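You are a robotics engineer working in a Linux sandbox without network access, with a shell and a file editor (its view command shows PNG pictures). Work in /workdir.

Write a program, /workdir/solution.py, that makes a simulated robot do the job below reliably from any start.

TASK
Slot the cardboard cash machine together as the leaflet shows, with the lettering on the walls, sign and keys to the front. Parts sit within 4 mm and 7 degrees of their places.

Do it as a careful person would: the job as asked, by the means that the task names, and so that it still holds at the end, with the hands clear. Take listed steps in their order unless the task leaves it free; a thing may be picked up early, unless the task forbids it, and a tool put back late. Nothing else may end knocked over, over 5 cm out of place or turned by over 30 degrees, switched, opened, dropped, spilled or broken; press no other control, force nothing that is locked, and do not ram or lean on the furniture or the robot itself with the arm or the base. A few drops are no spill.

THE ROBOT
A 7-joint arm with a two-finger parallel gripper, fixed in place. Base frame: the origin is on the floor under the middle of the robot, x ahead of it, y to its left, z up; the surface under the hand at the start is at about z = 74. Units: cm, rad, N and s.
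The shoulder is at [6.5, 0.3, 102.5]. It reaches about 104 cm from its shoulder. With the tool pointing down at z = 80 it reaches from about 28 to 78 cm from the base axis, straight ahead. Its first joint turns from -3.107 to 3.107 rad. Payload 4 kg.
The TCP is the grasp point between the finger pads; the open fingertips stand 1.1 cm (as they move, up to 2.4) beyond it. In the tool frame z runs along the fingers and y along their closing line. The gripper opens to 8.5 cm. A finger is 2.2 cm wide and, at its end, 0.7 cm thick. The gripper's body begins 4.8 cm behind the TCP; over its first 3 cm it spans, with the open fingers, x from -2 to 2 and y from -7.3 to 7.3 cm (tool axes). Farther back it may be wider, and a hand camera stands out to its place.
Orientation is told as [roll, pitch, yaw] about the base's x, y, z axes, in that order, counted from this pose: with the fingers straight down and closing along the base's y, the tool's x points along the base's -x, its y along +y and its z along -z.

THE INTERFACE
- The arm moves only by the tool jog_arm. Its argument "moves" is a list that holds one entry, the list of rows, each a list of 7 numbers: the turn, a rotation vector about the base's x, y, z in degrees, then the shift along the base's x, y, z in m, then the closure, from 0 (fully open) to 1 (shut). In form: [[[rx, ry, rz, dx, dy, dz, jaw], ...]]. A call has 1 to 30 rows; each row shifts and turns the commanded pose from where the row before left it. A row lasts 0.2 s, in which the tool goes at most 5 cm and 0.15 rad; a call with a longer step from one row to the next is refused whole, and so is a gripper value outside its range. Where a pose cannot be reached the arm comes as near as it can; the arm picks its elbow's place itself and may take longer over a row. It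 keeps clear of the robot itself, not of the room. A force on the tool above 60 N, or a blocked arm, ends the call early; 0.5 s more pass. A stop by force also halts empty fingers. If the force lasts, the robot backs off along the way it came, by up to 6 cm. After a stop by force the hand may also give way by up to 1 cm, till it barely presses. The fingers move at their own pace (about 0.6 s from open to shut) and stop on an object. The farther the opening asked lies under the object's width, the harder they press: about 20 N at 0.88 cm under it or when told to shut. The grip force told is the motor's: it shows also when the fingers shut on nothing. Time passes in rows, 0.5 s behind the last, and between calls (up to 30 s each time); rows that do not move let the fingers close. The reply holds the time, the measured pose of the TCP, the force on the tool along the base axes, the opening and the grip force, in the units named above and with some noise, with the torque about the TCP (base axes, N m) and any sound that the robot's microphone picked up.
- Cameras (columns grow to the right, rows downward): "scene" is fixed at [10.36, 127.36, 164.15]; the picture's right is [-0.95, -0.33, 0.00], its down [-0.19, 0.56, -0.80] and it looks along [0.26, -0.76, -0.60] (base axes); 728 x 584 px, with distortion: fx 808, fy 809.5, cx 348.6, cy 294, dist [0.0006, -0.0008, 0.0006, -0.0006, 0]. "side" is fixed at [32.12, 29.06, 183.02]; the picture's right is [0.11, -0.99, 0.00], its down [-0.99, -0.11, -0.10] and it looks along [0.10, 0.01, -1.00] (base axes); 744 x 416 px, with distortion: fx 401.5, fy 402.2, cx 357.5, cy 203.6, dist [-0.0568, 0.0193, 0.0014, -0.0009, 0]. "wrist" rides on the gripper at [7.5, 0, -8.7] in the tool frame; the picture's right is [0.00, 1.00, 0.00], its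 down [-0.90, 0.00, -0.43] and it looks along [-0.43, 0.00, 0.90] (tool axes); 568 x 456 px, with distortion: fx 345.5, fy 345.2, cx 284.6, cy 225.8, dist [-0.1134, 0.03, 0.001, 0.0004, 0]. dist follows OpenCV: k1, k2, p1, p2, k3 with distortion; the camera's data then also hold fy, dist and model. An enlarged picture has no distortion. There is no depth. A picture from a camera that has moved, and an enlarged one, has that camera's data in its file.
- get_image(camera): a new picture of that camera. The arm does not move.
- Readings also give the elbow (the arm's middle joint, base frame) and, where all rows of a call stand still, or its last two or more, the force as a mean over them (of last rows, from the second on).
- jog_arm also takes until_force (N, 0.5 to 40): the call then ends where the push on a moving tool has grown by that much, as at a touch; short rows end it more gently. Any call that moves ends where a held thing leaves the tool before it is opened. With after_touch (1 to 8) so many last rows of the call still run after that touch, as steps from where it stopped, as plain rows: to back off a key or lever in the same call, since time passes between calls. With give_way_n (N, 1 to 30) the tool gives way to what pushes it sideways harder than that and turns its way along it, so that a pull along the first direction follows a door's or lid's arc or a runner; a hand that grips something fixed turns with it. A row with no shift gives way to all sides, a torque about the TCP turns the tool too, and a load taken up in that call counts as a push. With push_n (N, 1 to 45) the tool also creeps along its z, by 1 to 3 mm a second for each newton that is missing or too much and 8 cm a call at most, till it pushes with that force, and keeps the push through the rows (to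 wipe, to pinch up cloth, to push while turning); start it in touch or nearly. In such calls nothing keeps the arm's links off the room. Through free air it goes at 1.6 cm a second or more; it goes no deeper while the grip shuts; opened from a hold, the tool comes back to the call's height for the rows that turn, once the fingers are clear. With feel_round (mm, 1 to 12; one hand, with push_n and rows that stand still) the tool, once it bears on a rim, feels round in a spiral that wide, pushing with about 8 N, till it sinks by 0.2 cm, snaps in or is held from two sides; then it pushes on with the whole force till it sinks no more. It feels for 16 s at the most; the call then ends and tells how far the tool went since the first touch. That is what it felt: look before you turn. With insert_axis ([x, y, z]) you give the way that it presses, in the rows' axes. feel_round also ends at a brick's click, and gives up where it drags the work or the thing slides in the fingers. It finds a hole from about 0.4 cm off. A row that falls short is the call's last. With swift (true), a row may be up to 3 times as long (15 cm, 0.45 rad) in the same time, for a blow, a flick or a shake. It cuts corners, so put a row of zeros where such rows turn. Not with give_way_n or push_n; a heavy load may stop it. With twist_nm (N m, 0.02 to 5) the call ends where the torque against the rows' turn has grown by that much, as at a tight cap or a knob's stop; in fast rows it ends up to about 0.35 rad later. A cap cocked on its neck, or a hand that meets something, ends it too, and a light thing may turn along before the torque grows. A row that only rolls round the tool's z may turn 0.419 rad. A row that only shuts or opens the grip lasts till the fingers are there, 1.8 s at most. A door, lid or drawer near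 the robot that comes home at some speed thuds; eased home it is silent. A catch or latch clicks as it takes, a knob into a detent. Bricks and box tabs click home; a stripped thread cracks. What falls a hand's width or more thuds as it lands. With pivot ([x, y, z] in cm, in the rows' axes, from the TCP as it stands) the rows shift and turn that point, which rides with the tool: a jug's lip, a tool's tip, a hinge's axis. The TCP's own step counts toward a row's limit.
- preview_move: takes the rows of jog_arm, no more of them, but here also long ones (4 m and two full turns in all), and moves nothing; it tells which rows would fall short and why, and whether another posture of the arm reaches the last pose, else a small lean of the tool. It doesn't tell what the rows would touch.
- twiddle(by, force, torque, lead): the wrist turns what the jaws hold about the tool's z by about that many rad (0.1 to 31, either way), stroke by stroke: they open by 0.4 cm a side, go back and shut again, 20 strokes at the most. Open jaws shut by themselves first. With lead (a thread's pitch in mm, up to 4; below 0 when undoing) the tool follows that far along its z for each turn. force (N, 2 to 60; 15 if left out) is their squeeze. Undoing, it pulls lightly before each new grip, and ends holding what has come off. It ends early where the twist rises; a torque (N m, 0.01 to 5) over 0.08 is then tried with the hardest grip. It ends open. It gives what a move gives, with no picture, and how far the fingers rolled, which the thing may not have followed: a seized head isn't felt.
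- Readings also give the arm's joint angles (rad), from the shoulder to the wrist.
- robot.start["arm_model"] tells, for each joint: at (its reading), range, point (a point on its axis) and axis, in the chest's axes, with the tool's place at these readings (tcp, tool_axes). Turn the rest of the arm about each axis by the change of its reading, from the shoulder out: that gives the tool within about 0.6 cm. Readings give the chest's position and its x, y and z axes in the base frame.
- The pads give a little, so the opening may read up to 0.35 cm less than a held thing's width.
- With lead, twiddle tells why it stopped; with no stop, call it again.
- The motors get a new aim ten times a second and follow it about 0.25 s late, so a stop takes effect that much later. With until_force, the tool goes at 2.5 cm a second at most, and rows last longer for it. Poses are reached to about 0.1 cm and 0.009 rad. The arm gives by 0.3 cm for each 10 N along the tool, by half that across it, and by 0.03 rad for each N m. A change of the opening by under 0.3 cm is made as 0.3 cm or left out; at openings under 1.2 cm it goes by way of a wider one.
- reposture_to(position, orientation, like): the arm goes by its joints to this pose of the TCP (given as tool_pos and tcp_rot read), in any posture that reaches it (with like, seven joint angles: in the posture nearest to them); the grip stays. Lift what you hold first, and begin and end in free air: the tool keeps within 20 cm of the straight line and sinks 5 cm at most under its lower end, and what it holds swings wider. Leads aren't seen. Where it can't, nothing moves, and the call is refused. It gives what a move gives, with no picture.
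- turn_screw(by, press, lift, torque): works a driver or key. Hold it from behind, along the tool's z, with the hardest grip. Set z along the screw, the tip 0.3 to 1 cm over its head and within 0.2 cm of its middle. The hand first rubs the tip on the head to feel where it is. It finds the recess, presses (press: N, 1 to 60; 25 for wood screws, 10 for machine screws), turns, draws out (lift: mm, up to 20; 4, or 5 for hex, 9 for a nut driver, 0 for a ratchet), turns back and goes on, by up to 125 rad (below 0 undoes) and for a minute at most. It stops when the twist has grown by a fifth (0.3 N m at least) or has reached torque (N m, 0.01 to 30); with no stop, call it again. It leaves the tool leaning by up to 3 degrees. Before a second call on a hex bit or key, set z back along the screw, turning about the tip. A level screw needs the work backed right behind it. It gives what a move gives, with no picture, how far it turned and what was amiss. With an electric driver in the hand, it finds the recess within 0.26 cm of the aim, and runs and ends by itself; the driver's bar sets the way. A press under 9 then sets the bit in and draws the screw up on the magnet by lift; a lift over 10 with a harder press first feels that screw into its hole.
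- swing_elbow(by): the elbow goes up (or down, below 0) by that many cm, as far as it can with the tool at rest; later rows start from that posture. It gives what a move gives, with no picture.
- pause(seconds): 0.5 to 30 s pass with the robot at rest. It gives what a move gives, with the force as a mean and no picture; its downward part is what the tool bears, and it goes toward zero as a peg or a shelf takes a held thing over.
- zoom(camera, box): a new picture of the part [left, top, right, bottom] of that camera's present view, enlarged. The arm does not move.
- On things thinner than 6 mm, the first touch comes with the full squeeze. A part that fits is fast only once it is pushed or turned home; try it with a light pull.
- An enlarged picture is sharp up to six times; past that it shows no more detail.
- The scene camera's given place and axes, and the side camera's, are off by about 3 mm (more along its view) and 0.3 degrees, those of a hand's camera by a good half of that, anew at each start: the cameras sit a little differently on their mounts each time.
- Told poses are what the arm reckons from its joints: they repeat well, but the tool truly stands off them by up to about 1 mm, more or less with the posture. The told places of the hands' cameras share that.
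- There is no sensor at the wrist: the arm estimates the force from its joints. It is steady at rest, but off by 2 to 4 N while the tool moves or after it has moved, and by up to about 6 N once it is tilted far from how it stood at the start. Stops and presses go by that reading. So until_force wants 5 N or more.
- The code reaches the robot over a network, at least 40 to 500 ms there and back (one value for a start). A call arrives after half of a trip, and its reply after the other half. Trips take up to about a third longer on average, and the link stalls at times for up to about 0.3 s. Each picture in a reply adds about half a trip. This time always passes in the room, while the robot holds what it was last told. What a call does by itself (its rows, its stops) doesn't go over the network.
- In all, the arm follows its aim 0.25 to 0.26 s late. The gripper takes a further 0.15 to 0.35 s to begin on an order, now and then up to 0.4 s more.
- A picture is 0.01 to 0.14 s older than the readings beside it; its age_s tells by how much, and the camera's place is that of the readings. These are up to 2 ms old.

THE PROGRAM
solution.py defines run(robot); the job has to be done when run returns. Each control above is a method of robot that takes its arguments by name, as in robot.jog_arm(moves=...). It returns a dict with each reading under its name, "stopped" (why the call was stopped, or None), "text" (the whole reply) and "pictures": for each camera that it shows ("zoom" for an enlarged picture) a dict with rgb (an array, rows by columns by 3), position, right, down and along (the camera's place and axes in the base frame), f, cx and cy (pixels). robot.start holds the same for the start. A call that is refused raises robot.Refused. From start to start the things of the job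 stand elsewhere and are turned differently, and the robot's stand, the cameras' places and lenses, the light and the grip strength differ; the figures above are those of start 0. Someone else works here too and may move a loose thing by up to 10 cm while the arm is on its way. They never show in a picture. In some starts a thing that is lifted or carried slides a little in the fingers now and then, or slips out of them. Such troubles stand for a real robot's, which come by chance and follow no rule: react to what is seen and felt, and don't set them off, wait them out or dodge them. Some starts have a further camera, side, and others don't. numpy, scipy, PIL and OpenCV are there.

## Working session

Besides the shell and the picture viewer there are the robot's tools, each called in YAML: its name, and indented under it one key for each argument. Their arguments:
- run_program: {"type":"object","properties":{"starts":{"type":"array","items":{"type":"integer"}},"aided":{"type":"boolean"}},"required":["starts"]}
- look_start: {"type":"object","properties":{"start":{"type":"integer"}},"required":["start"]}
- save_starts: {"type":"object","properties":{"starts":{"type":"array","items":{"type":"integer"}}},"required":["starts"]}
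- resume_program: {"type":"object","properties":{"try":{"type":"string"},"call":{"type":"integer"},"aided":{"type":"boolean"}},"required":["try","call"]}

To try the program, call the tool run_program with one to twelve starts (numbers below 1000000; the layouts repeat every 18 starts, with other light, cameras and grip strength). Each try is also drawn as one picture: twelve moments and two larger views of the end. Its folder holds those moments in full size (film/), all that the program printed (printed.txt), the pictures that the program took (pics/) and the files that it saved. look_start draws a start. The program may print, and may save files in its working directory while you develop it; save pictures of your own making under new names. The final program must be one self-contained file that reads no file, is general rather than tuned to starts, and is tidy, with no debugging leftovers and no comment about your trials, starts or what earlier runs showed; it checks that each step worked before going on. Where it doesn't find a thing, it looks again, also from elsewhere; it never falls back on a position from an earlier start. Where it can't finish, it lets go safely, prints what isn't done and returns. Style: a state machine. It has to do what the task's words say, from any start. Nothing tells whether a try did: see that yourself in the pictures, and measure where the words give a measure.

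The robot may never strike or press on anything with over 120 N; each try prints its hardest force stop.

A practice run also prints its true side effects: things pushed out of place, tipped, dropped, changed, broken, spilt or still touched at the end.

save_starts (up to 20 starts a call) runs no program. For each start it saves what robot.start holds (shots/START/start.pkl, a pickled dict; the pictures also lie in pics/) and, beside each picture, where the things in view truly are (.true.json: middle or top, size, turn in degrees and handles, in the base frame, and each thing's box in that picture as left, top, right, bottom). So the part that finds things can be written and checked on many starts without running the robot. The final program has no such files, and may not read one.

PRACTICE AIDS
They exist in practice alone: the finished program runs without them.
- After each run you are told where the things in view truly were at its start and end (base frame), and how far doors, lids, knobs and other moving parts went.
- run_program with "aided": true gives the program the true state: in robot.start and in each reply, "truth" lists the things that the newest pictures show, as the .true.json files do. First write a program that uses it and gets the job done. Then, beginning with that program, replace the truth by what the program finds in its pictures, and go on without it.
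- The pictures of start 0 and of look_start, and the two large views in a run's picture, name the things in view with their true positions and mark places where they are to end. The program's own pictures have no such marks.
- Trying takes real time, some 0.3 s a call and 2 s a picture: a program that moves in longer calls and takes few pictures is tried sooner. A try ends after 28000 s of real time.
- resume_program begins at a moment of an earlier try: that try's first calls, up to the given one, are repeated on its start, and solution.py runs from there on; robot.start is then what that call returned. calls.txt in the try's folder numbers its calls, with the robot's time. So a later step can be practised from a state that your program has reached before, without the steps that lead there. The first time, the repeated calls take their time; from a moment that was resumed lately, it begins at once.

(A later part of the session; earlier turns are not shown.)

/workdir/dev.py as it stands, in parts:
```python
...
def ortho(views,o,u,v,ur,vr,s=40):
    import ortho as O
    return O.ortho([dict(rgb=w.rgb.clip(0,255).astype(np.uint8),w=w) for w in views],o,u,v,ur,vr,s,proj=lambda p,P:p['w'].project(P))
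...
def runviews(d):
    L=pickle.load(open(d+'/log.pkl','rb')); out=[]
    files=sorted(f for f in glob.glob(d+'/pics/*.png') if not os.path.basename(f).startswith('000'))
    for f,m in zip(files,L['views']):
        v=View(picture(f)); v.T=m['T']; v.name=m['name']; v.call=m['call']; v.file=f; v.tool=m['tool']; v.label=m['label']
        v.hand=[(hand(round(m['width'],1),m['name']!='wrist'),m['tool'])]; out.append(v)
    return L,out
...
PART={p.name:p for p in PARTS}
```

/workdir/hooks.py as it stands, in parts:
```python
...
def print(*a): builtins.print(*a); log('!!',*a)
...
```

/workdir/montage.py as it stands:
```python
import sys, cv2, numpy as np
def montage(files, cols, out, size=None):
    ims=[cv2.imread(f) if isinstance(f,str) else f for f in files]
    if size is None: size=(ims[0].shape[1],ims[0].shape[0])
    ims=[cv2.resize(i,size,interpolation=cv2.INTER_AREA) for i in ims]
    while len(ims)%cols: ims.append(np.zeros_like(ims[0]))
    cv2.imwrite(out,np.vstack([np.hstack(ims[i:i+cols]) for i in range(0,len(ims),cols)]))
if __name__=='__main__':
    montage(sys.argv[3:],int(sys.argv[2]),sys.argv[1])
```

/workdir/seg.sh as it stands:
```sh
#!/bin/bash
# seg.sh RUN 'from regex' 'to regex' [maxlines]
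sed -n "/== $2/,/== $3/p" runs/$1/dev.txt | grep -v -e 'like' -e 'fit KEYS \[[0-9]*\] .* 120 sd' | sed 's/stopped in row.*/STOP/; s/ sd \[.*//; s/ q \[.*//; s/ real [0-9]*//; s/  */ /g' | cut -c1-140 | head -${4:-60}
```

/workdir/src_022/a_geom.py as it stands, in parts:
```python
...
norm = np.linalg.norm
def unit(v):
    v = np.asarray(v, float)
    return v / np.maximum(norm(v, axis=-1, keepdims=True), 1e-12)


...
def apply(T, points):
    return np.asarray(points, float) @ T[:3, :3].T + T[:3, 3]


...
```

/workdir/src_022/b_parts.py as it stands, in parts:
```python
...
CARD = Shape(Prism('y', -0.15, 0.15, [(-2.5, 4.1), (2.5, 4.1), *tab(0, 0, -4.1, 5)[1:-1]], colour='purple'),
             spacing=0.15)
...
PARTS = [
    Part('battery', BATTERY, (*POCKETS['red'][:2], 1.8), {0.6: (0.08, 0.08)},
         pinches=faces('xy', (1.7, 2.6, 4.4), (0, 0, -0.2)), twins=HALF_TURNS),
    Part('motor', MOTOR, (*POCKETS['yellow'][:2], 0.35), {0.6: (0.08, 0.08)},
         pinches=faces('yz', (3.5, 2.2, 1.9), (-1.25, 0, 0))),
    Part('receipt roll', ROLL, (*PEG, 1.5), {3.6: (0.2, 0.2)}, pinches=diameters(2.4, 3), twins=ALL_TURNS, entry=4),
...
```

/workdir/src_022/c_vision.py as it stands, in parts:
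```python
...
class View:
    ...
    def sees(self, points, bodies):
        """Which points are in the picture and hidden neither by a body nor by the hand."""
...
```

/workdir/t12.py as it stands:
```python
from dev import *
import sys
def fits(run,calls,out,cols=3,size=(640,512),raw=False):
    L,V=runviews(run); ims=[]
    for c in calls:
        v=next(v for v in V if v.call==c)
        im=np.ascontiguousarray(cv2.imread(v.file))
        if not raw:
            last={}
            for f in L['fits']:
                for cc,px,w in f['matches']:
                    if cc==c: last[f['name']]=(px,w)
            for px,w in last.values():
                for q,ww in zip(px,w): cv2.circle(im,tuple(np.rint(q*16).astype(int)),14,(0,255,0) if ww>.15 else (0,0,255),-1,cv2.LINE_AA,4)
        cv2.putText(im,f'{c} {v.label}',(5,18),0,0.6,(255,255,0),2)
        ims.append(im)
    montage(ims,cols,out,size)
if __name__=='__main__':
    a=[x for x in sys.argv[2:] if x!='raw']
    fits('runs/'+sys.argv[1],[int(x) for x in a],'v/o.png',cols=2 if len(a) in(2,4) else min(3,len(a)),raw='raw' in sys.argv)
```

```bash
cd /workdir && ./seg.sh 023_start4 'card:carry' 'key block:plan' 110 | cut -c1-210
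```

```text
== card:carry call 188
 DROP at 0.56
 190 jog 9 t 313.6 off [-3.61 -7.31 9.30] rot [ 0.93 0.20 -0.30] F [2.1, -0.8, 0.6] w 1.48 0.0
 191 pau se=1 t 315.3 off [-3.62 -7.32 9.31] rot [ 0.93 0.20 -0.30] F [2.1, -0.7, 0.6] w 1.48 0.1
!! card: it has slipped out of the fingers
== card:recover call 191
 192 jog 4 t 317.1 [48.65, 20.14, 99.58] F [0.8, -1.3, 1.1] w 2.09 0.1 2s 
== card:choose call 192 mem 413
== card:scan call 192
 194 jog 6 t 319.2 [48.89, 12.32, 105.79] F [1.8, 0.4, 0.7] w 8.51 0.1 2s 
 198 jog 6 t 321.6 [39.95, 20.31, 105.77] F [2.6, 1.3, 1.4] w 8.51 0.0 2s 
 201 jog 6 t 323.9 [48.9, 28.26, 105.74] F [0.9, 0.4, -0.1] w 8.51 0.1 2s 
 find card 5 [ -7.07 -13.45 1.09 5.74 67.90 162.81] [(0.89, -7.1, -13.4, 1.1), (0.89, -7.1, -13.5, 1.0), (0.89, -7.1, -13.5, 1.1)] 20s
== card:plan call 203
== card:inspect call 203
 205 jog 15 t 347.8 [55.03, 35.11, 108.75] F [1.2, -0.5, 1.0] w 8.51 0.1
 208 jog 26 t 354.1 [54.99, 32.97, 108.76] F [1.7, 1.0, -0.6] w 8.51 0.1
 211 jog 14 t 357.9 [54.61, 33.01, 108.7] F [1.7, 0.3, 0.6] w 8.51 0.1
 fit SLEEVE [206, 209, 212, 213] [ 0.05 -0.11 0.22 -0.55 0.29 0.39] 0.98/0.76 101
 fit SIDE [206, 209, 212, 213] [ 0.07 -0.01 0.08 0.67 0.23 -0.46] 0.96/0.59 903
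 fit SIDE [206, 209, 212, 213] [ 0.08 -0.04 0.11 0.34 0.08 0.30] 0.98/0.62 894
 fit BACK [206, 209, 212, 213] [ 0.13 -0.01 0.11 -0.05 0.11 -0.26] 0.96/0.67 947
 fit DECK [206, 209, 212, 213] [ 0.11 -0.04 0.04 0.13 0.06 0.32] 0.99/0.74 1040
== card:choose call 213 mem 417
== card:plan call 213
 choose_grasp c6.70 w5.0 o6.0 r6.1 tcp[0.00 1.72 4.41] z[ 0.00 -0.71 -0.71] cam[ 0.00 0.71 -0.71] 2s
== card:approach call 213
 215 jog 20 t 369.4 [48.36, 22.42, 85.08] F [2.6, -0.1, 1.1] w 6.05 0.0
 fit CARD [216] [ 0.06 0.16 -0.04 0.28 0.69 1.94] 0.65/0.40 211
 fit CARD [216] [ 0.02 0.25 0.04 -1.96 0.43 7.31] 0.71/0.48 211
 fit CARD [216] [ 0.00 0.06 0.04 -0.10 -0.02 0.17] 0.69/0.48 211
 fit BATTERY [217] [-0.03 -0.07 -0.01 1.23 -0.44 1.07] 1.00/0.68 120
 fit MOTOR [217] [ 0.01 0.04 0.01 0.77 -0.03 -0.61] 0.97/0.70 120
 fit ROLL [217] [-0.01 -0.02 -0.04 0.45 -0.09 -1.01] 1.00/0.75 109
 fit MONEY [217] [-0.02 -0.04 0.00 -0.28 0.30 -0.39] 0.99/0.73 120
!! card: the card is not where it was
== card:recover call 217
 218 jog 4 t 372.5 [48.56, 22.48, 89.13] F [2.7, 0.1, -0.3] w 6.64 0.1 2s 
== card:choose call 218 mem 417
== card:scan call 218
 220 jog 19 t 377.1 [48.98, 28.3, 105.74] F [1.3, 1.4, 1.3] w 8.51 0.1
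 224 jog 6 t 379.6 [39.78, 20.29, 105.87] F [2.6, 0.2, -0.9] w 8.51 0.0 2s 
 227 jog 5 t 381.7 [49.01, 12.32, 105.73] F [2.9, -0.9, 0.4] w 8.51 0.1 2s 
 find card 5 [ -7.06 -13.46 1.05 134.70 -4.61 -5.45] [(0.89, -7.1, -13.5, 1.0), (0.88, -7.1, -13.5, 1.0), (0.88, -7.1, -13.5, 1.0)] 23s
== card:plan call 229
== card:inspect call 229
 231 jog 15 t 408.7 [54.97, 35.15, 108.69] F [2.4, -0.5, 0.4] w 8.51 0.0
 234 jog 26 t 415.0 [55.0, 32.97, 108.74] F [1.3, 0.0, 1.2] w 8.51 0.1
 237 jog 14 t 418.9 [54.51, 32.96, 108.65] F [1.2, -0.4, 1.4] w 8.51 0.0
 fit SLEEVE [232, 235, 238, 239] [-0.13 0.28 -0.19 -0.46 0.39 0.30] 0.98/0.82 153
 fit SIDE [232, 235, 238, 239] [ 0.05 -0.02 0.07 0.73 0.27 -0.49] 0.96/0.58 879
 fit SIDE [232, 235, 238, 239] [ 0.08 -0.04 0.08 0.34 0.05 0.29] 0.97/0.61 894
 fit BACK [232, 235, 238, 239] [ 0.10 -0.04 0.22 -0.14 -0.03 -0.25] 0.97/0.66 951
 fit DECK [232, 235, 238, 239] [ 0.10 -0.06 0.04 0.12 0.06 0.32] 0.98/0.73 1040
== card:choose call 239 mem 425
== card:plan call 239
 choose_grasp None 0s
 choose_grasp c1.06 w0.3 o1.3 r1.3 tcp[0.00 0.00 5.02] z[-0.00 0.00 -1.00] cam[ 1.00 0.00 -0.00] 0s
 choose_grasp c1.30 w0.3 o1.3 r1.3 tcp[0.00 0.00 5.02] z[-0.00 0.00 -1.00] cam[-1.00 0.00 0.00] 0s
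 choose_grasp None 0s
 choose_grasp c2.35 w0.3 o1.3 r1.3 tcp[-3.17 0.00 4.75] z[ 0.79 0.00 -0.61] cam[0.61 0.00 0.79] 0s
 choose_grasp None 0s
 choose_grasp None 0s
 choose_grasp None 0s
 choose_grasp None 0s
 choose_grasp None 0s
 choose_grasp None 0s
 choose_grasp None 0s
 choose_grasp None 0s
 choose_grasp None 0s
 choose_grasp None 0s
 choose_grasp None 0s
 choose_grasp None 0s
 choose_grasp None 0s
 choose_grasp None 0s
 choose_grasp None 0s
 choose_grasp None 0s
 choose_grasp None 0s
 choose_grasp None 0s
 choose_grasp None 0s
 choose_grasp None 0s
 choose_grasp None 0s
 choose_grasp None 0s
 choose_grasp c0.85 w0.3 o1.3 r1.3 tcp[0.00 0.00 3.62] z[-0.00 0.00 -1.00] cam[ 1.00 0.00 -0.00] 0s
 choose_grasp c0.85 w0.3 o1.3 r1.3 tcp[0.00 0.00 3.62] z[-0.00 0.00 -1.00] cam[-1.00 0.00 0.00] 0s
 choose_grasp None 0s
 choose_grasp c2.01 w0.3 o1.3 r1.3 tcp[-2.78 0.00 1.05] z[ 0.79 0.00 -0.61] cam[0.61 0.00 0.79] 0s
 choose_grasp None 0s
 choose_grasp None 0s
 choose_grasp None 0s
 choose_grasp None 0s
 choose_grasp None 0s
 choose_grasp c1.33 w0.3 o1.3 r1.3 tcp[-2.10 0.00 -0.04] z[1.00 0.00 0.00] cam[0.00 0.00 1.00] 0s
 choose_grasp c2.01 w0.3 o1.3 r1.3 tcp[2.78 0.00 1.05] z[-0.79 0.00 -0.61] cam[-0.61 0.00 0.79] 0s
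 choose_grasp c1.66 w0.3 o1.3 r1.3 tcp[-2.81 0.00 -0.97] z[0.79 0.00 0.61] cam[ 0.61 0.00 -0.79] 0s
== card:approach call 239
 241 jog 17 t 430.2 [41.81, 23.8, 80.52] F [4.6, 3.8, 0.2] w 1.28 0.0
 fit CARD [242] [ 0.09 -0.00 -0.04 -0.83 -0.52 -1.53] 0.92/0.55 154
 fit CARD [242] [ 0.49 0.04 -0.06 -0.96 -7.03 -0.54] 0.94/0.61 159
 fit CARD [242] [-0.04 -0.05 0.02 -0.11 -0.44 -0.89] 0.92/0.55 140
 fit MOTOR [243] [ 0.01 0.04 0.01 0.91 -0.05 -0.63] 0.97/0.70 120
 fit MONEY [243] [-0.02 -0.04 0.00 -0.27 0.29 -0.38] 0.99/0.73 120
== card:grip call 243
 244 jog 1 t 432.3 [42.3, 23.72, 80.6] F [4.4, 3.0, 0.1] w 1.28 0.0 1s 
 245 jog 9 un=7 t 434.7 [44.88, 21.74, 78.91] F [2.4, 5.0, 2.6] w 1.24 0.0 5s 
 246 jog 2 un=7 t 435.8 [45.31, 21.55, 78.7] F [1.5, 4.7, 5.3] w 1.28 0.0 4s 
 247 jog 1 t 437.0 [45.43, 21.46, 78.46] F [4.5, 3.5, -1.1] w 0.0 16.1 3s 
 248 jog 1 t 438.3 [45.43, 21.38, 78.62] F [2.5, 2.6, 2.7] w 1.31 0.2 3s 
!! card: the fingers did not close on it as they should
== card:recover call 248
```

```bash
cd /workdir && grep -h -E 'find |DROP|choose_grasp c' runs/023_start[039]/dev.txt | cut -c1-170 | head -90
```

```text
     find battery 7 [-20.99 -33.66   0.58   0.00   0.00 146.10] [(0.97, -21.0, -33.7, 0.4), (0.97, -21.0, -33.7, 0.5), (0.96, -21.0, -33.7, 0.5)] 3s
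     find motor 7 [-20.57  -3.22  -0.84   0.00   0.00   1.78] [(0.97, -20.6, -3.2, -0.8), (0.97, -20.6, -3.2, -0.8), (0.97, -20.6, -3.2, -0.8)] 3s
     find receipt roll 7 [-20.97 -19.11  -0.30  -0.00  -0.00 174.41] [(1.05, -21.0, -19.1, -0.2), (1.05, -21.0, -19.1, -0.2), (1.05, -21.0, -19.1, -0.2)] 6s
     find card sleeve 7 [-20.57 -24.20   0.90   0.00   0.00 -29.35] [(1.07, -20.6, -24.2, 0.9), (1.06, -20.6, -24.2, 0.9), (1.06, -20.6, -24.2, 0.9)] 6s
     find money 7 [ -18.37    3.98   -1.20   -0.00    0.00 -153.02] [(1.08, -18.4, 4.0, -1.2), (1.07, -18.4, 4.0, -1.2), (1.07, -18.4, 4.0, -1.2)] 4s
     find key block 7 [-21.60 -10.43  -1.29   3.69 -18.18 -12.07] [(0.97, -21.6, -10.4, -1.3), (0.96, -21.6, -10.6, -1.2), (0.96, -21.6, -10.6, -1.2)] 3s
     choose_grasp c0.73 w0.6 o1.6 r1.7 tcp[-0.02  0.00  2.17] z[-0.00  0.00 -1.00] cam[ 1.00  0.00 -0.00] 1s
   DROP at 0.66
     find right bearer 5 [  -3.36   -1.13    0.30   -0.49  127.06 -127.06] [(0.9, -3.4, -1.1, 0.2), (0.9, -3.4, -1.1, 0.2), (0.9, -3.4, -1.1, 0.3)] 27s
     choose_grasp c5.27 w7.2 o8.5 r8.3 tcp[ 0.00 -1.47  1.15] z[ 0.00  0.61 -0.79] cam[0.00 0.79 0.61] 0s
     choose_grasp c0.98 w0.6 o1.6 r1.7 tcp[-2.12  0.00  2.80] z[ 0.13  0.00 -0.99] cam[0.99 0.00 0.13] 1s
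   DROP at 0.37
     find left bearer 5 [-11.31  21.97   0.74   8.84  -0.01  -3.00] [(1.06, -11.3, 22.0, 0.7), (1.06, -11.3, 22.0, 0.8), (1.05, -11.3, 22.0, 0.7)] 18s
     choose_grasp c0.79 w0.6 o1.6 r1.7 tcp[-0.02  0.00  2.67] z[-0.00  0.00 -1.00] cam[ 1.00  0.00 -0.00] 0s
     choose_grasp c1.06 w1.8 o2.8 r2.9 tcp[0.00 0.00 1.77] z[ 0.00 -0.00 -1.00] cam[ 0.00  1.00 -0.00] 0s
   DROP at 0.18
     find back roller 5 [-18.03  17.48  -0.39  -0.08  -0.00   0.43] [(0.94, -18.0, 17.5, -0.4), (0.1, -15.7, 15.5, 6.8)] 5s
     choose_grasp c1.06 w1.8 o2.8 r2.9 tcp[0.00 0.00 1.97] z[ 0.00 -0.00 -1.00] cam[ 0.00  1.00 -0.00] 0s
     choose_grasp c1.06 w1.8 o2.8 r2.9 tcp[0.00 0.00 1.97] z[ 0.00 -0.00 -1.00] cam[ 0.00  1.00 -0.00] 0s
   DROP at 0.16
     find front roller 5 [-12.93  17.37  -0.36  -0.05  -0.00   0.21] [(0.98, -12.9, 17.4, -0.4), (0.07, -13.0, 17.4, 6.8)] 5s
     choose_grasp c1.06 w1.8 o2.8 r2.9 tcp[0.00 0.00 1.77] z[ 0.00 -0.00 -1.00] cam[ 0.00  1.00 -0.00] 0s
     choose_grasp c1.73 w8.0 o8.5 r8.5 tcp[0.00 0.00 0.88] z[ 0.00 -0.00 -1.00] cam[ 0.00 -1.00  0.00] 1s
   DROP at 0.8
     find money 5 [ -2.08   3.16   3.84  -0.00   0.00 179.99] [(0.92, -2.1, 3.2, 4.0), (0.59, -2.1, 3.1, 5.4)] 5s
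     find battery 7 [-15.18 -27.92   0.58   0.00  -0.00 -51.42] [(0.97, -15.2, -27.9, 0.7), (0.97, -15.2, -27.9, 0.7), (0.96, -15.2, -27.9, 0.7)] 3s
     find motor 7 [ -22.16  -24.97   -1.06   23.38  -10.47 -131.40] [(1.07, -22.2, -25.0, -1.1), (1.07, -22.2, -25.0, -1.1), (1.07, -22.2, -25.0, -1.1)] 3s
     find receipt roll 7 [-18.19  -8.07  -0.30  -0.00   0.00 150.13] [(1.05, -18.2, -8.1, -0.3), (1.05, -18.2, -8.1, -0.3), (1.05, -18.2, -8.1, -0.3)] 2s
     find card sleeve 7 [-19.50 -37.95   0.90   0.00   0.00 -55.96] [(0.99, -19.5, -38.0, 0.8), (0.99, -19.5, -38.0, 0.7), (0.99, -19.5, -37.9, 0.8)] 2s
     find money 7 [-16.33   5.54  -1.20   0.00  -0.00  89.81] [(1.23, -16.3, 5.5, -1.1), (1.23, -16.3, 5.5, -1.1), (1.23, -16.3, 5.5, -1.1)] 4s
     find key block 7 [-17.78  -3.06  -1.20  -0.00  -0.00  91.16] [(1.1, -17.8, -3.1, -0.9), (1.1, -17.8, -3.1, -1.0), (1.1, -17.8, -3.1, -0.9)] 5s
     choose_grasp c1.27 w0.6 o1.6 r1.7 tcp[ 1.03  0.00 -0.11] z[ 0.38  0.00 -0.92] cam[0.92 0.00 0.38] 5s
   DROP at 0.22
     find right side wall 5 [-11.76  28.61   5.78  23.34  -0.75  -3.75] [(1.0, -11.8, 28.6, 5.8), (0.81, -11.8, 28.1, 6.5), (0.75, -11.6, 29.2, 5.8)] 30s
     choose_grasp c1.30 w0.6 o1.6 r1.7 tcp[ 1.03  0.00 -0.11] z[ 0.38  0.00 -0.92] cam[0.92 0.00 0.38] 0s
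     choose_grasp c1.16 w0.6 o1.6 r1.7 tcp[-2.75  0.00 -0.17] z[ 0.26  0.00 -0.97] cam[-0.97  0.00 -0.26] 2s
   DROP at 0.34
     find left side wall 5 [ -7.30  23.35   1.72  88.95  19.05 -20.27] [(1.16, -7.3, 23.4, 1.7), (1.15, -7.3, 23.3, 1.7), (1.15, -7.3, 23.3, 1.7)] 23s
     choose_grasp c1.16 w0.6 o1.6 r1.7 tcp[-2.75  0.00 -0.17] z[ 0.26  0.00 -0.97] cam[-0.97  0.00 -0.26] 0s
     choose_grasp c1.90 w0.6 o1.6 r1.7 tcp[2.27 0.00 6.63] z[-0.13  0.00 -0.99] cam[ 0.99  0.00 -0.13] 0s
     choose_grasp c1.49 w0.6 o1.6 r1.7 tcp[ 1.12  0.00 -0.10] z[ 0.50  0.00 -0.87] cam[0.87 0.00 0.50] 0s
     choose_grasp c2.95 w0.6 o1.6 r1.7 tcp[-4.61  0.00  0.61] z[ 0.99  0.00 -0.13] cam[0.13 0.00 0.99] 1s
     choose_grasp c1.49 w0.6 o1.6 r1.7 tcp[ 1.12  0.00 -0.10] z[ 0.50  0.00 -0.87] cam[0.87 0.00 0.50] 0s
     choose_grasp c0.95 w0.6 o1.6 r1.7 tcp[ 0.00 -2.72  2.56] z[ 0.00 -0.00 -1.00] cam[ 0.00 -1.00  0.00] 2s
   DROP at 0.79
     find front wall 5 [-6.47  0.06  3.02  0.42  0.58 -0.01] [(0.95, -6.5, 0.1, 3.0), (0.63, -5.6, 0.1, 12.1)] 5s
     find battery 7 [-14.43 -24.77   0.58   0.00  -0.00 141.63] [(1.03, -14.4, -24.8, 0.7), (1.03, -14.4, -24.8, 0.7), (1.01, -14.4, -24.8, 0.7)] 7s
     find motor 7 [ -21.44  -35.29   -0.85   -0.00   -0.00 -170.83] [(1.04, -21.4, -35.3, -0.8), (1.04, -21.4, -35.3, -0.8), (1.04, -21.4, -35.3, -0.8)] 3s
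     find receipt roll 7 [ -19.52  -21.58   -0.30   -0.00   -0.00 -171.27] [(1.14, -19.5, -21.6, -0.3), (1.13, -19.5, -21.6, -0.3), (1.13, -19.5, -21.6, -0.3)] 4s
     find card sleeve 7 [-14.95 -39.97   0.90   0.00  -0.00  74.18] [(0.98, -15.0, -40.0, 0.9), (0.98, -15.0, -40.0, 0.9), (0.97, -15.0, -40.0, 0.9)] 2s
     find money 7 [ -20.05    5.82   -1.20   -0.00    0.00 -169.30] [(1.15, -20.0, 5.8, -1.2), (1.15, -20.0, 5.8, -1.2), (1.15, -20.1, 5.8, -1.2)] 3s
     find key block 7 [-18.21  -3.64  -1.20   0.00   0.00   8.59] [(1.11, -18.2, -3.6, -1.1), (1.11, -18.2, -3.6, -1.1), (1.1, -18.2, -3.6, -1.1)] 3s
     choose_grasp c0.73 w0.6 o1.6 r1.7 tcp[-0.02  0.00  2.17] z[-0.00  0.00 -1.00] cam[ 1.00  0.00 -0.00] 1s
   DROP at 0.66
     find right bearer 5 [-4.35  1.12  0.30 90.00  0.12  0.12] [(1.0, -4.3, 1.1, 0.4), (1.0, -4.4, 1.1, 0.4), (1.0, -4.4, 1.1, 0.4)] 29s
     choose_grasp c5.56 w7.2 o8.5 r8.3 tcp[0.00 1.52 1.31] z[ 0.00 -0.61 -0.79] cam[ 0.00 -0.79  0.61] 0s
     choose_grasp c0.98 w0.6 o1.6 r1.7 tcp[-2.12  0.00  2.80] z[ 0.13  0.00 -0.99] cam[0.99 0.00 0.13] 1s
   DROP at 0.37
     find left bearer 5 [-10.17  21.51   1.93  39.39  -3.83 174.41] [(1.02, -10.2, 21.5, 1.9), (1.02, -10.2, 21.5, 1.9), (1.0, -10.2, 21.5, 2.0)] 19s
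     choose_grasp c0.91 w0.6 o1.6 r1.7 tcp[0.47 0.00 2.43] z[-0.26  0.00 -0.97] cam[ 0.97  0.00 -0.26] 0s
     choose_grasp c1.06 w1.8 o2.8 r2.9 tcp[0.00 0.00 1.97] z[ 0.00 -0.00 -1.00] cam[ 0.00  1.00 -0.00] 0s
   DROP at 0.18
     find back roller 5 [-18.03  17.49  -0.32   0.14   0.00   0.29] [(0.97, -18.0, 17.5, -0.3), (0.11, -15.6, 14.4, 6.9)] 5s
     choose_grasp c1.06 w1.8 o2.8 r2.9 tcp[0.00 0.00 1.97] z[ 0.00 -0.00 -1.00] cam[ 0.00  1.00 -0.00] 0s
     choose_grasp c1.06 w1.8 o2.8 r2.9 tcp[0.00 0.00 1.97] z[ 0.00 -0.00 -1.00] cam[ 0.00  1.00 -0.00] 0s
   DROP at 0.16
     find front roller 5 [-12.94  17.56  -0.33  -0.14  -0.00   0.03] [(0.98, -12.9, 17.6, -0.3), (0.06, -13.0, 17.5, 7.0)] 5s
     choose_grasp c1.06 w1.8 o2.8 r2.9 tcp[0.00 0.00 1.77] z[ 0.00 -0.00 -1.00] cam[ 0.00  1.00 -0.00] 0s
     choose_grasp c1.73 w8.0 o8.5 r8.5 tcp[0.00 0.00 0.88] z[ 0.00 -0.00 -1.00] cam[ 0.00 -1.00  0.00] 1s
   DROP at 0.8
     find money 5 [  -2.05    3.39    3.80    0.00   -0.00 -179.96] [(1.06, -2.0, 3.4, 3.9), (0.67, -2.4, 3.5, 5.8)] 6s
```

```bash
cd /workdir && OMP_NUM_THREADS=1 python t12.py 023_start4 199 216 242 202 && ./seg.sh 023_start4 'card:recover' 'key block:plan' 400 | grep -v -E 'choose_grasp None|fit (SIDE|BACK|DECK|SLEEVE|BATT|MOTOR|ROLL|MONEY)' | sed -n '40,140p' | cut -c1-190
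```

```text
 choose_grasp c2.35 w0.3 o1.3 r1.3 tcp[-3.17 0.00 4.75] z[ 0.79 0.00 -0.61] cam[0.61 0.00 0.79] 0s
 choose_grasp c0.85 w0.3 o1.3 r1.3 tcp[0.00 0.00 3.62] z[-0.00 0.00 -1.00] cam[ 1.00 0.00 -0.00] 0s
 choose_grasp c0.85 w0.3 o1.3 r1.3 tcp[0.00 0.00 3.62] z[-0.00 0.00 -1.00] cam[-1.00 0.00 0.00] 0s
 choose_grasp c2.01 w0.3 o1.3 r1.3 tcp[-2.78 0.00 1.05] z[ 0.79 0.00 -0.61] cam[0.61 0.00 0.79] 0s
 choose_grasp c1.33 w0.3 o1.3 r1.3 tcp[-2.10 0.00 -0.04] z[1.00 0.00 0.00] cam[0.00 0.00 1.00] 0s
 choose_grasp c2.01 w0.3 o1.3 r1.3 tcp[2.78 0.00 1.05] z[-0.79 0.00 -0.61] cam[-0.61 0.00 0.79] 0s
 choose_grasp c1.66 w0.3 o1.3 r1.3 tcp[-2.81 0.00 -0.97] z[0.79 0.00 0.61] cam[ 0.61 0.00 -0.79] 0s
== card:approach call 239
 241 jog 17 t 430.2 [41.81, 23.8, 80.52] F [4.6, 3.8, 0.2] w 1.28 0.0
 fit CARD [242] [ 0.09 -0.00 -0.04 -0.83 -0.52 -1.53] 0.92/0.55 154
 fit CARD [242] [ 0.49 0.04 -0.06 -0.96 -7.03 -0.54] 0.94/0.61 159
 fit CARD [242] [-0.04 -0.05 0.02 -0.11 -0.44 -0.89] 0.92/0.55 140
== card:grip call 243
 244 jog 1 t 432.3 [42.3, 23.72, 80.6] F [4.4, 3.0, 0.1] w 1.28 0.0 1s 
 245 jog 9 un=7 t 434.7 [44.88, 21.74, 78.91] F [2.4, 5.0, 2.6] w 1.24 0.0 5s 
 246 jog 2 un=7 t 435.8 [45.31, 21.55, 78.7] F [1.5, 4.7, 5.3] w 1.28 0.0 4s 
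 247 jog 1 t 437.0 [45.43, 21.46, 78.46] F [4.5, 3.5, -1.1] w 0.0 16.1 3s 
 248 jog 1 t 438.3 [45.43, 21.38, 78.62] F [2.5, 2.6, 2.7] w 1.31 0.2 3s 
!! card: the fingers did not close on it as they should
== card:recover call 248
 249 jog 4 t 439.9 [42.5, 23.44, 80.35] F [5.5, 2.9, -0.9] w 1.93 0.0 5s 
== card:choose call 249 mem 425
== card:scan call 249
 251 jog 18 t 444.4 [48.91, 28.33, 105.8] F [0.8, 1.2, 0.9] w 8.51 0.0
 255 jog 6 t 446.9 [39.97, 20.18, 105.77] F [2.8, -0.2, -0.3] w 8.51 0.0 2s 
 258 jog 6 t 449.1 [49.04, 12.25, 105.81] F [1.5, -0.3, 0.7] w 8.51 0.0 2s 
 find card 5 None [(0.87, -7.3, -13.7, 0.9), (0.87, -7.2, -13.8, 1.2), (0.86, -7.3, -13.7, 0.9)] 25s
 262 jog 10 t 477.5 [36.8, -7.94, 96.07] F [1.5, 1.2, 0.8] w 8.51 0.0
 266 jog 6 t 480.1 [36.93, 4.62, 96.11] F [2.0, 0.3, 1.7] w 8.51 0.0 2s 
 269 jog 5 t 482.2 [36.85, 17.07, 96.03] F [1.3, -0.6, 0.6] w 8.51 0.1 2s 
 272 jog 6 t 484.4 [36.81, 29.5, 96.04] F [1.6, 1.4, -0.9] w 8.51 0.1 2s 
 275 jog 5 t 486.4 [36.98, 42.11, 96.08] F [1.8, 0.6, 0.9] w 8.51 0.1 2s 
 find card 12 None [(0.83, -7.6, -13.7, 1.0), (0.83, -7.6, -13.7, 1.0), (0.83, -7.6, -13.7, 1.0)] 34s
 279 jog 11 t 519.9 [45.85, 62.12, 105.34] F [2.8, 1.9, -0.4] w 8.51 0.1
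 283 jog 6 t 522.4 [48.25, 50.55, 107.91] F [1.8, 0.1, 1.6] w 8.51 0.1 2s 
 286 jog 7 t 524.8 [52.28, 38.43, 108.65] F [1.5, 1.3, 0.4] w 8.51 0.0 2s 
 289 jog 7 t 527.4 [54.08, 21.99, 108.7] F [2.4, 0.5, -0.1] w 8.51 0.1 2s 
 292 jog 7 t 529.9 [54.01, 3.99, 108.68] F [1.6, 0.0, -1.2] w 8.51 0.0 2s 
 295 jog 7 t 532.3 [54.0, -13.95, 108.68] F [1.4, 0.6, 1.2] w 8.51 0.0 2s 
 find card 20 None [(0.86, -7.2, -13.7, 1.0), (0.86, -7.2, -13.7, 0.9), (0.79, -7.0, -12.9, 1.5)] 57s
 299 jog 8 t 565.2 [31.98, -13.99, 108.59] F [2.2, 0.6, 1.3] w 8.51 0.2 3s 
 303 jog 8 t 568.1 [32.03, 4.07, 108.68] F [0.9, -0.7, 0.7] w 8.51 0.1 2s 
 306 jog 7 t 570.5 [32.05, 22.05, 108.7] F [3.4, 1.5, 1.7] w 8.51 0.0 2s 
 309 jog 7 t 573.0 [32.0, 40.03, 108.58] F [0.7, 0.4, 0.9] w 8.51 0.0 2s 
 312 jog 7 t 575.5 [31.07, 55.78, 108.66] F [1.1, 1.2, 1.0] w 8.51 0.0 2s 
 315 jog 5 t 577.6 [28.8, 64.87, 106.86] F [1.0, 0.1, 1.0] w 8.51 0.0 2s 
 find card 28 [ -7.24 -13.71 0.97 12.02 70.39 160.95] [(0.84, -7.2, -13.7, 1.0), (0.84, -7.2, -13.7, 1.0), (0.77, -7.5, -12.5, 1.3)] 71s
== card:plan call 317
== card:inspect call 317
 319 jog 15 t 612.1 [55.04, 35.14, 108.67] F [2.1, -0.3, 1.3] w 8.51 0.0
 322 jog 27 t 618.5 [55.02, 33.02, 108.75] F [1.4, 0.1, 1.3] w 8.51 0.0
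 325 jog 14 t 622.4 [54.55, 33.0, 108.68] F [1.0, 2.2, -0.1] w 8.51 0.1
== card:choose call 327 mem 845
== card:plan call 327
 choose_grasp c6.84 w5.0 o7.2 r6.1 tcp[0.00 1.72 4.41] z[ 0.00 -0.71 -0.71] cam[ 0.00 -0.71 0.71] 2s
== card:approach call 327
 329 jog 18 t 633.3 [48.71, 22.47, 84.96] F [1.3, 0.8, 1.2] w 7.24 0.2
 fit CARD [330] [-0.17 0.04 -0.02 2.10 -1.94 0.31] 0.74/0.55 129
 fit CARD [330] [-0.15 -0.06 0.19 4.27 -1.36 0.19] 0.77/0.57 124
 fit CARD [330] [ 0.01 -0.02 0.03 0.40 0.09 -0.03] 0.76/0.57 123
== card:grip call 331
 332 jog 1 t 635.5 [49.11, 23.18, 84.36] F [2.2, -0.6, 0.3] w 7.2 0.1 1s 
 333 jog 5 un=7 t 637.2 [48.76, 23.03, 82.19] F [2.9, 0.0, 1.2] w 7.24 0.2 2s 
 334 jog 2 un=7 t 638.2 [48.72, 22.93, 81.73] F [2.8, -0.3, 0.6] w 7.24 0.0 1s 
 335 jog 1 t 639.5 [48.74, 22.9, 81.76] F [2.6, -2.0, 1.9] w 4.25 0.3 3s 
 336 jog 1 t 640.9 [48.73, 22.92, 81.74] F [1.8, -1.5, 2.1] w 7.16 0.0 4s 
!! card: the fingers did not close on it as they should
== card:recover call 336
 337 jog 4 t 642.7 [49.24, 23.34, 85.66] F [1.1, 0.4, 0.3] w 7.76 0.1 3s 
== card:choose call 337 mem 845
== card:scan call 337
 339 jog 18 t 647.2 [48.98, 28.27, 105.77] F [2.0, 1.3, 1.3] w 8.51 0.0
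 343 jog 6 t 649.7 [39.89, 20.29, 105.81] F [1.6, 1.0, 1.6] w 8.51 0.1 2s 
 346 jog 5 t 651.7 [48.93, 12.19, 105.83] F [0.7, 0.7, 0.1] w 8.51 0.0 1s 
 find card 5 None [(0.88, -7.3, -13.7, 1.0), (0.88, -7.3, -13.7, 0.9), (0.87, -7.3, -13.7, 0.9)] 27s
 350 jog 10 t 682.5 [36.89, -7.9, 95.94] F [1.8, 0.4, 2.8] w 8.51 0.0
 354 jog 6 t 685.1 [36.87, 4.54, 96.06] F [0.4, 1.2, -0.4] w 8.51 0.1 2s 
 357 jog 5 t 687.2 [36.88, 17.09, 96.08] F [2.3, 1.4, 0.4] w 8.51 0.1 1s 
 360 jog 5 t 689.2 [36.85, 29.52, 96.04] F [1.2, -0.1, 1.2] w 8.51 0.1 2s 
 363 jog 6 t 691.7 [36.88, 42.05, 96.0] F [2.0, 0.4, 1.6] w 8.51 0.1 2s 
 find card 12 [ -7.55 -13.02 -0.24 -67.88 2.62 -3.16] [(0.95, -7.6, -13.0, -0.2), (0.94, -7.5, -13.0, -0.2), (0.93, -7.6, -13.0, -0.2)] 42s
== card:plan call 365
== card:inspect call 365
 367 jog 18 t 726.5 [54.98, 35.15, 108.7] F [1.5, -0.3, 0.2] w 8.51 0.0
 370 jog 26 t 732.8 [55.03, 33.03, 108.72] F [2.2, 0.9, 1.6] w 8.51 0.0
 373 jog 14 t 736.6 [54.53, 33.03, 108.72] F [0.8, 1.5, 0.0] w 8.51 0.0
== card:choose call 375 mem 845
== card:plan call 375
 choose_grasp c1.06 w0.3 o1.3 r1.3 tcp[0.00 0.00 5.02] z[-0.00 0.00 -1.00] cam[ 1.00 0.00 -0.00] 0s
 choose_grasp c1.30 w0.3 o1.3 r1.3 tcp[0.00 0.00 5.02] z[-0.00 0.00 -1.00] cam[-1.00 0.00 0.00] 0s
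 choose_grasp c3.85 w5.0 o6.0 r6.1 tcp[ 0.00 -1.19 -0.23] z[ 0.00 0.87 -0.50] cam[0.00 0.50 0.87] 0s
== card:approach call 375
 377 jog 20 t 747.0 [47.46, 20.87, 80.99] F [1.7, 0.7, 0.2] w 6.05 0.0
 fit CARD [378] [ 0.04 -0.03 0.08 -2.23 0.74 1.01] 1.00/0.75 78
 fit CARD [378] [ 1.21 0.02 0.05 0.05 -0.30 -0.28] 1.00/0.81 52
 fit CARD [378] [ 0.00 0.00 0.00 -0.00 0.01 -0.00] 1.00/0.82 52
!! card: it has been shifted
== card:recover call 379
 380 jog 4 t 749.9 [47.58, 21.41, 85.0] F [1.8, -0.1, -0.8] w 6.64 0.0 2s 
== card:choose call 380 mem 845
!! GIVEN UP card
```

View /workdir/v/o.png

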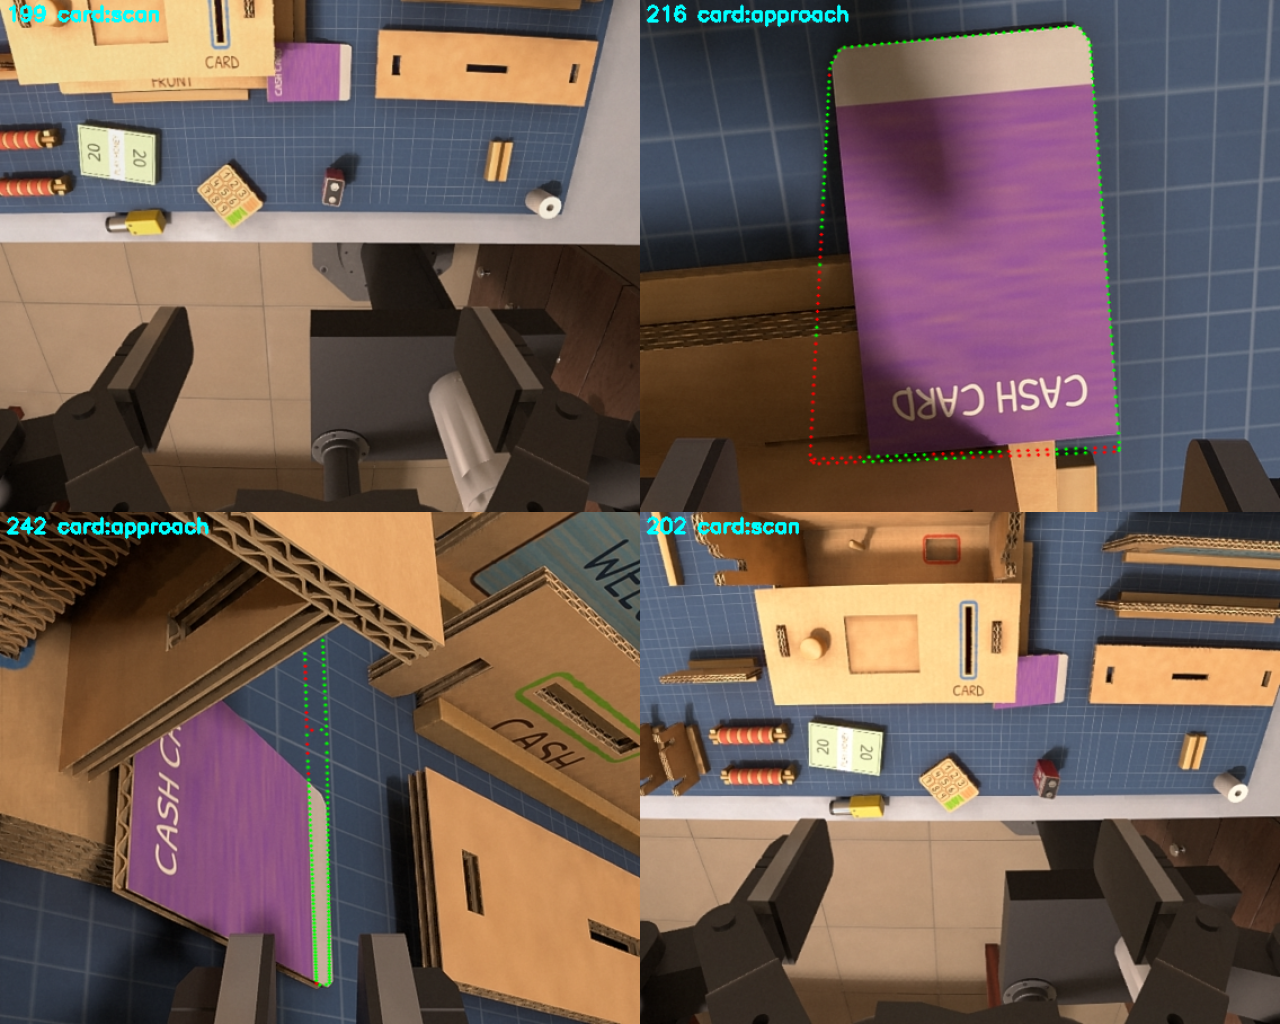

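```bash
cd /workdir && cat > t46.py <<'E'
from dev import *
L,V=runviews('runs/022_start52'); kit=L['kit']
ims=[]
def best(shape,T,n,o,u,v,ur,vr,calls):
    c=[w for w in V if calls[0]<=w.call<=calls[1]]
    P=apply(T,np.array([o+np.array(u)*a+np.array(v)*b for a in np.linspace(*ur,5)*.8 for b in np.linspace(*vr,5)*.8])+.02*np.array(n))
    sc=[w.sees(P,[(p.shape,kit@(p.rack if calls[1]<100 else p.place)) for p in PARTS if p.rack is not None and p.shape is not shape]).mean()*max(0,unit(w.eye-T[:3,3])@(T[:3,:3]@n))*w.f[0]/norm(w.eye-T[:3,3]) for w in c]
    w=c[int(np.argmax(sc))]
    im=ortho([w],apply(T,o),T[:3,:3]@u,T[:3,:3]@v,ur,vr,40 if np.ptp(ur)<12 else 25)
    return np.ascontiguousarray(np.array(im)[...,::-1]) if not isinstance(im,list) else im[0]
c=PART['card']
for s in (1,-1):
    ims.append(best(CARD,kit@c.rack,s*Y,.15*s*Y,X,Z,(-3,3),(-4.5,4.5),(0,99)))
for name,calls in (('back wall',(0,99)),('sign',(0,99))):
  p=PART[name]
  for s in (1,-1):
    ims.append(best(p.shape,kit@p.rack,s*X,.3*s*X,Y,Z,(-10.5,10.5),(-7.5,7.5),calls))
print([i.shape for i in ims])
montage(ims,3,'v/o.png',(420,420))
E
cat ortho.py | head -30; OMP_NUM_THREADS=1 python t46.py
```

```text
import pickle,glob,numpy as np,cv2
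from lib0 import project
def load(n):
    r,n=n.split('/'); return pickle.load(open(glob.glob(f'runs/{r}*/{n}.pkl')[0],'rb'))
def ortho(pics,o,u,v,ur,vr,s=40,grid=True,proj=project):
    U,V=np.meshgrid(np.arange(ur[0],ur[1],1/s),np.arange(vr[1],vr[0],-1/s))
    P=np.array(o,float)+U[...,None]*np.array(u,float)+V[...,None]*np.array(v,float)
    out=np.zeros(U.shape+(3,),np.uint8)
    for p in pics:
        uv=proj(p,P).astype(np.float32); h,w=p['rgb'].shape[:2]
        m=(uv[...,0]>0)&(uv[...,0]<w-1)&(uv[...,1]>0)&(uv[...,1]<h-1)
        out[m]=cv2.remap(p['rgb'],uv[...,0],uv[...,1],cv2.INTER_CUBIC)[m]
    out=np.ascontiguousarray(out[...,::-1])
    if grid:
        g=out.copy()
        for a in range(int(np.ceil(ur[0])),int(ur[1])+1):
            x=int(round((a-ur[0])*s)); cv2.line(g,(x,0),(x,out.shape[0]),(255,255,0),1); cv2.putText(out,str(a),(x+2,12),0,.45,(0,255,0),1);cv2.putText(g,str(a),(x+2,12),0,.45,(0,255,0),1)
        for a in range(int(np.ceil(vr[0])),int(vr[1])+1):
            y=int(round((vr[1]-a)*s)); cv2.line(g,(0,y),(out.shape[1],y),(255,255,0),1); cv2.putText(out,str(a),(2,y-2),0,.45,(0,255,0),1);cv2.putText(g,str(a),(2,y-2),0,.45,(0,255,0),1)
        out=cv2.addWeighted(out,.6,g,.4,0)
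    return out
[(360, 240, 3), (360, 240, 3), (375, 525, 3), (375, 525, 3), (375, 525, 3), (375, 525, 3)]
```

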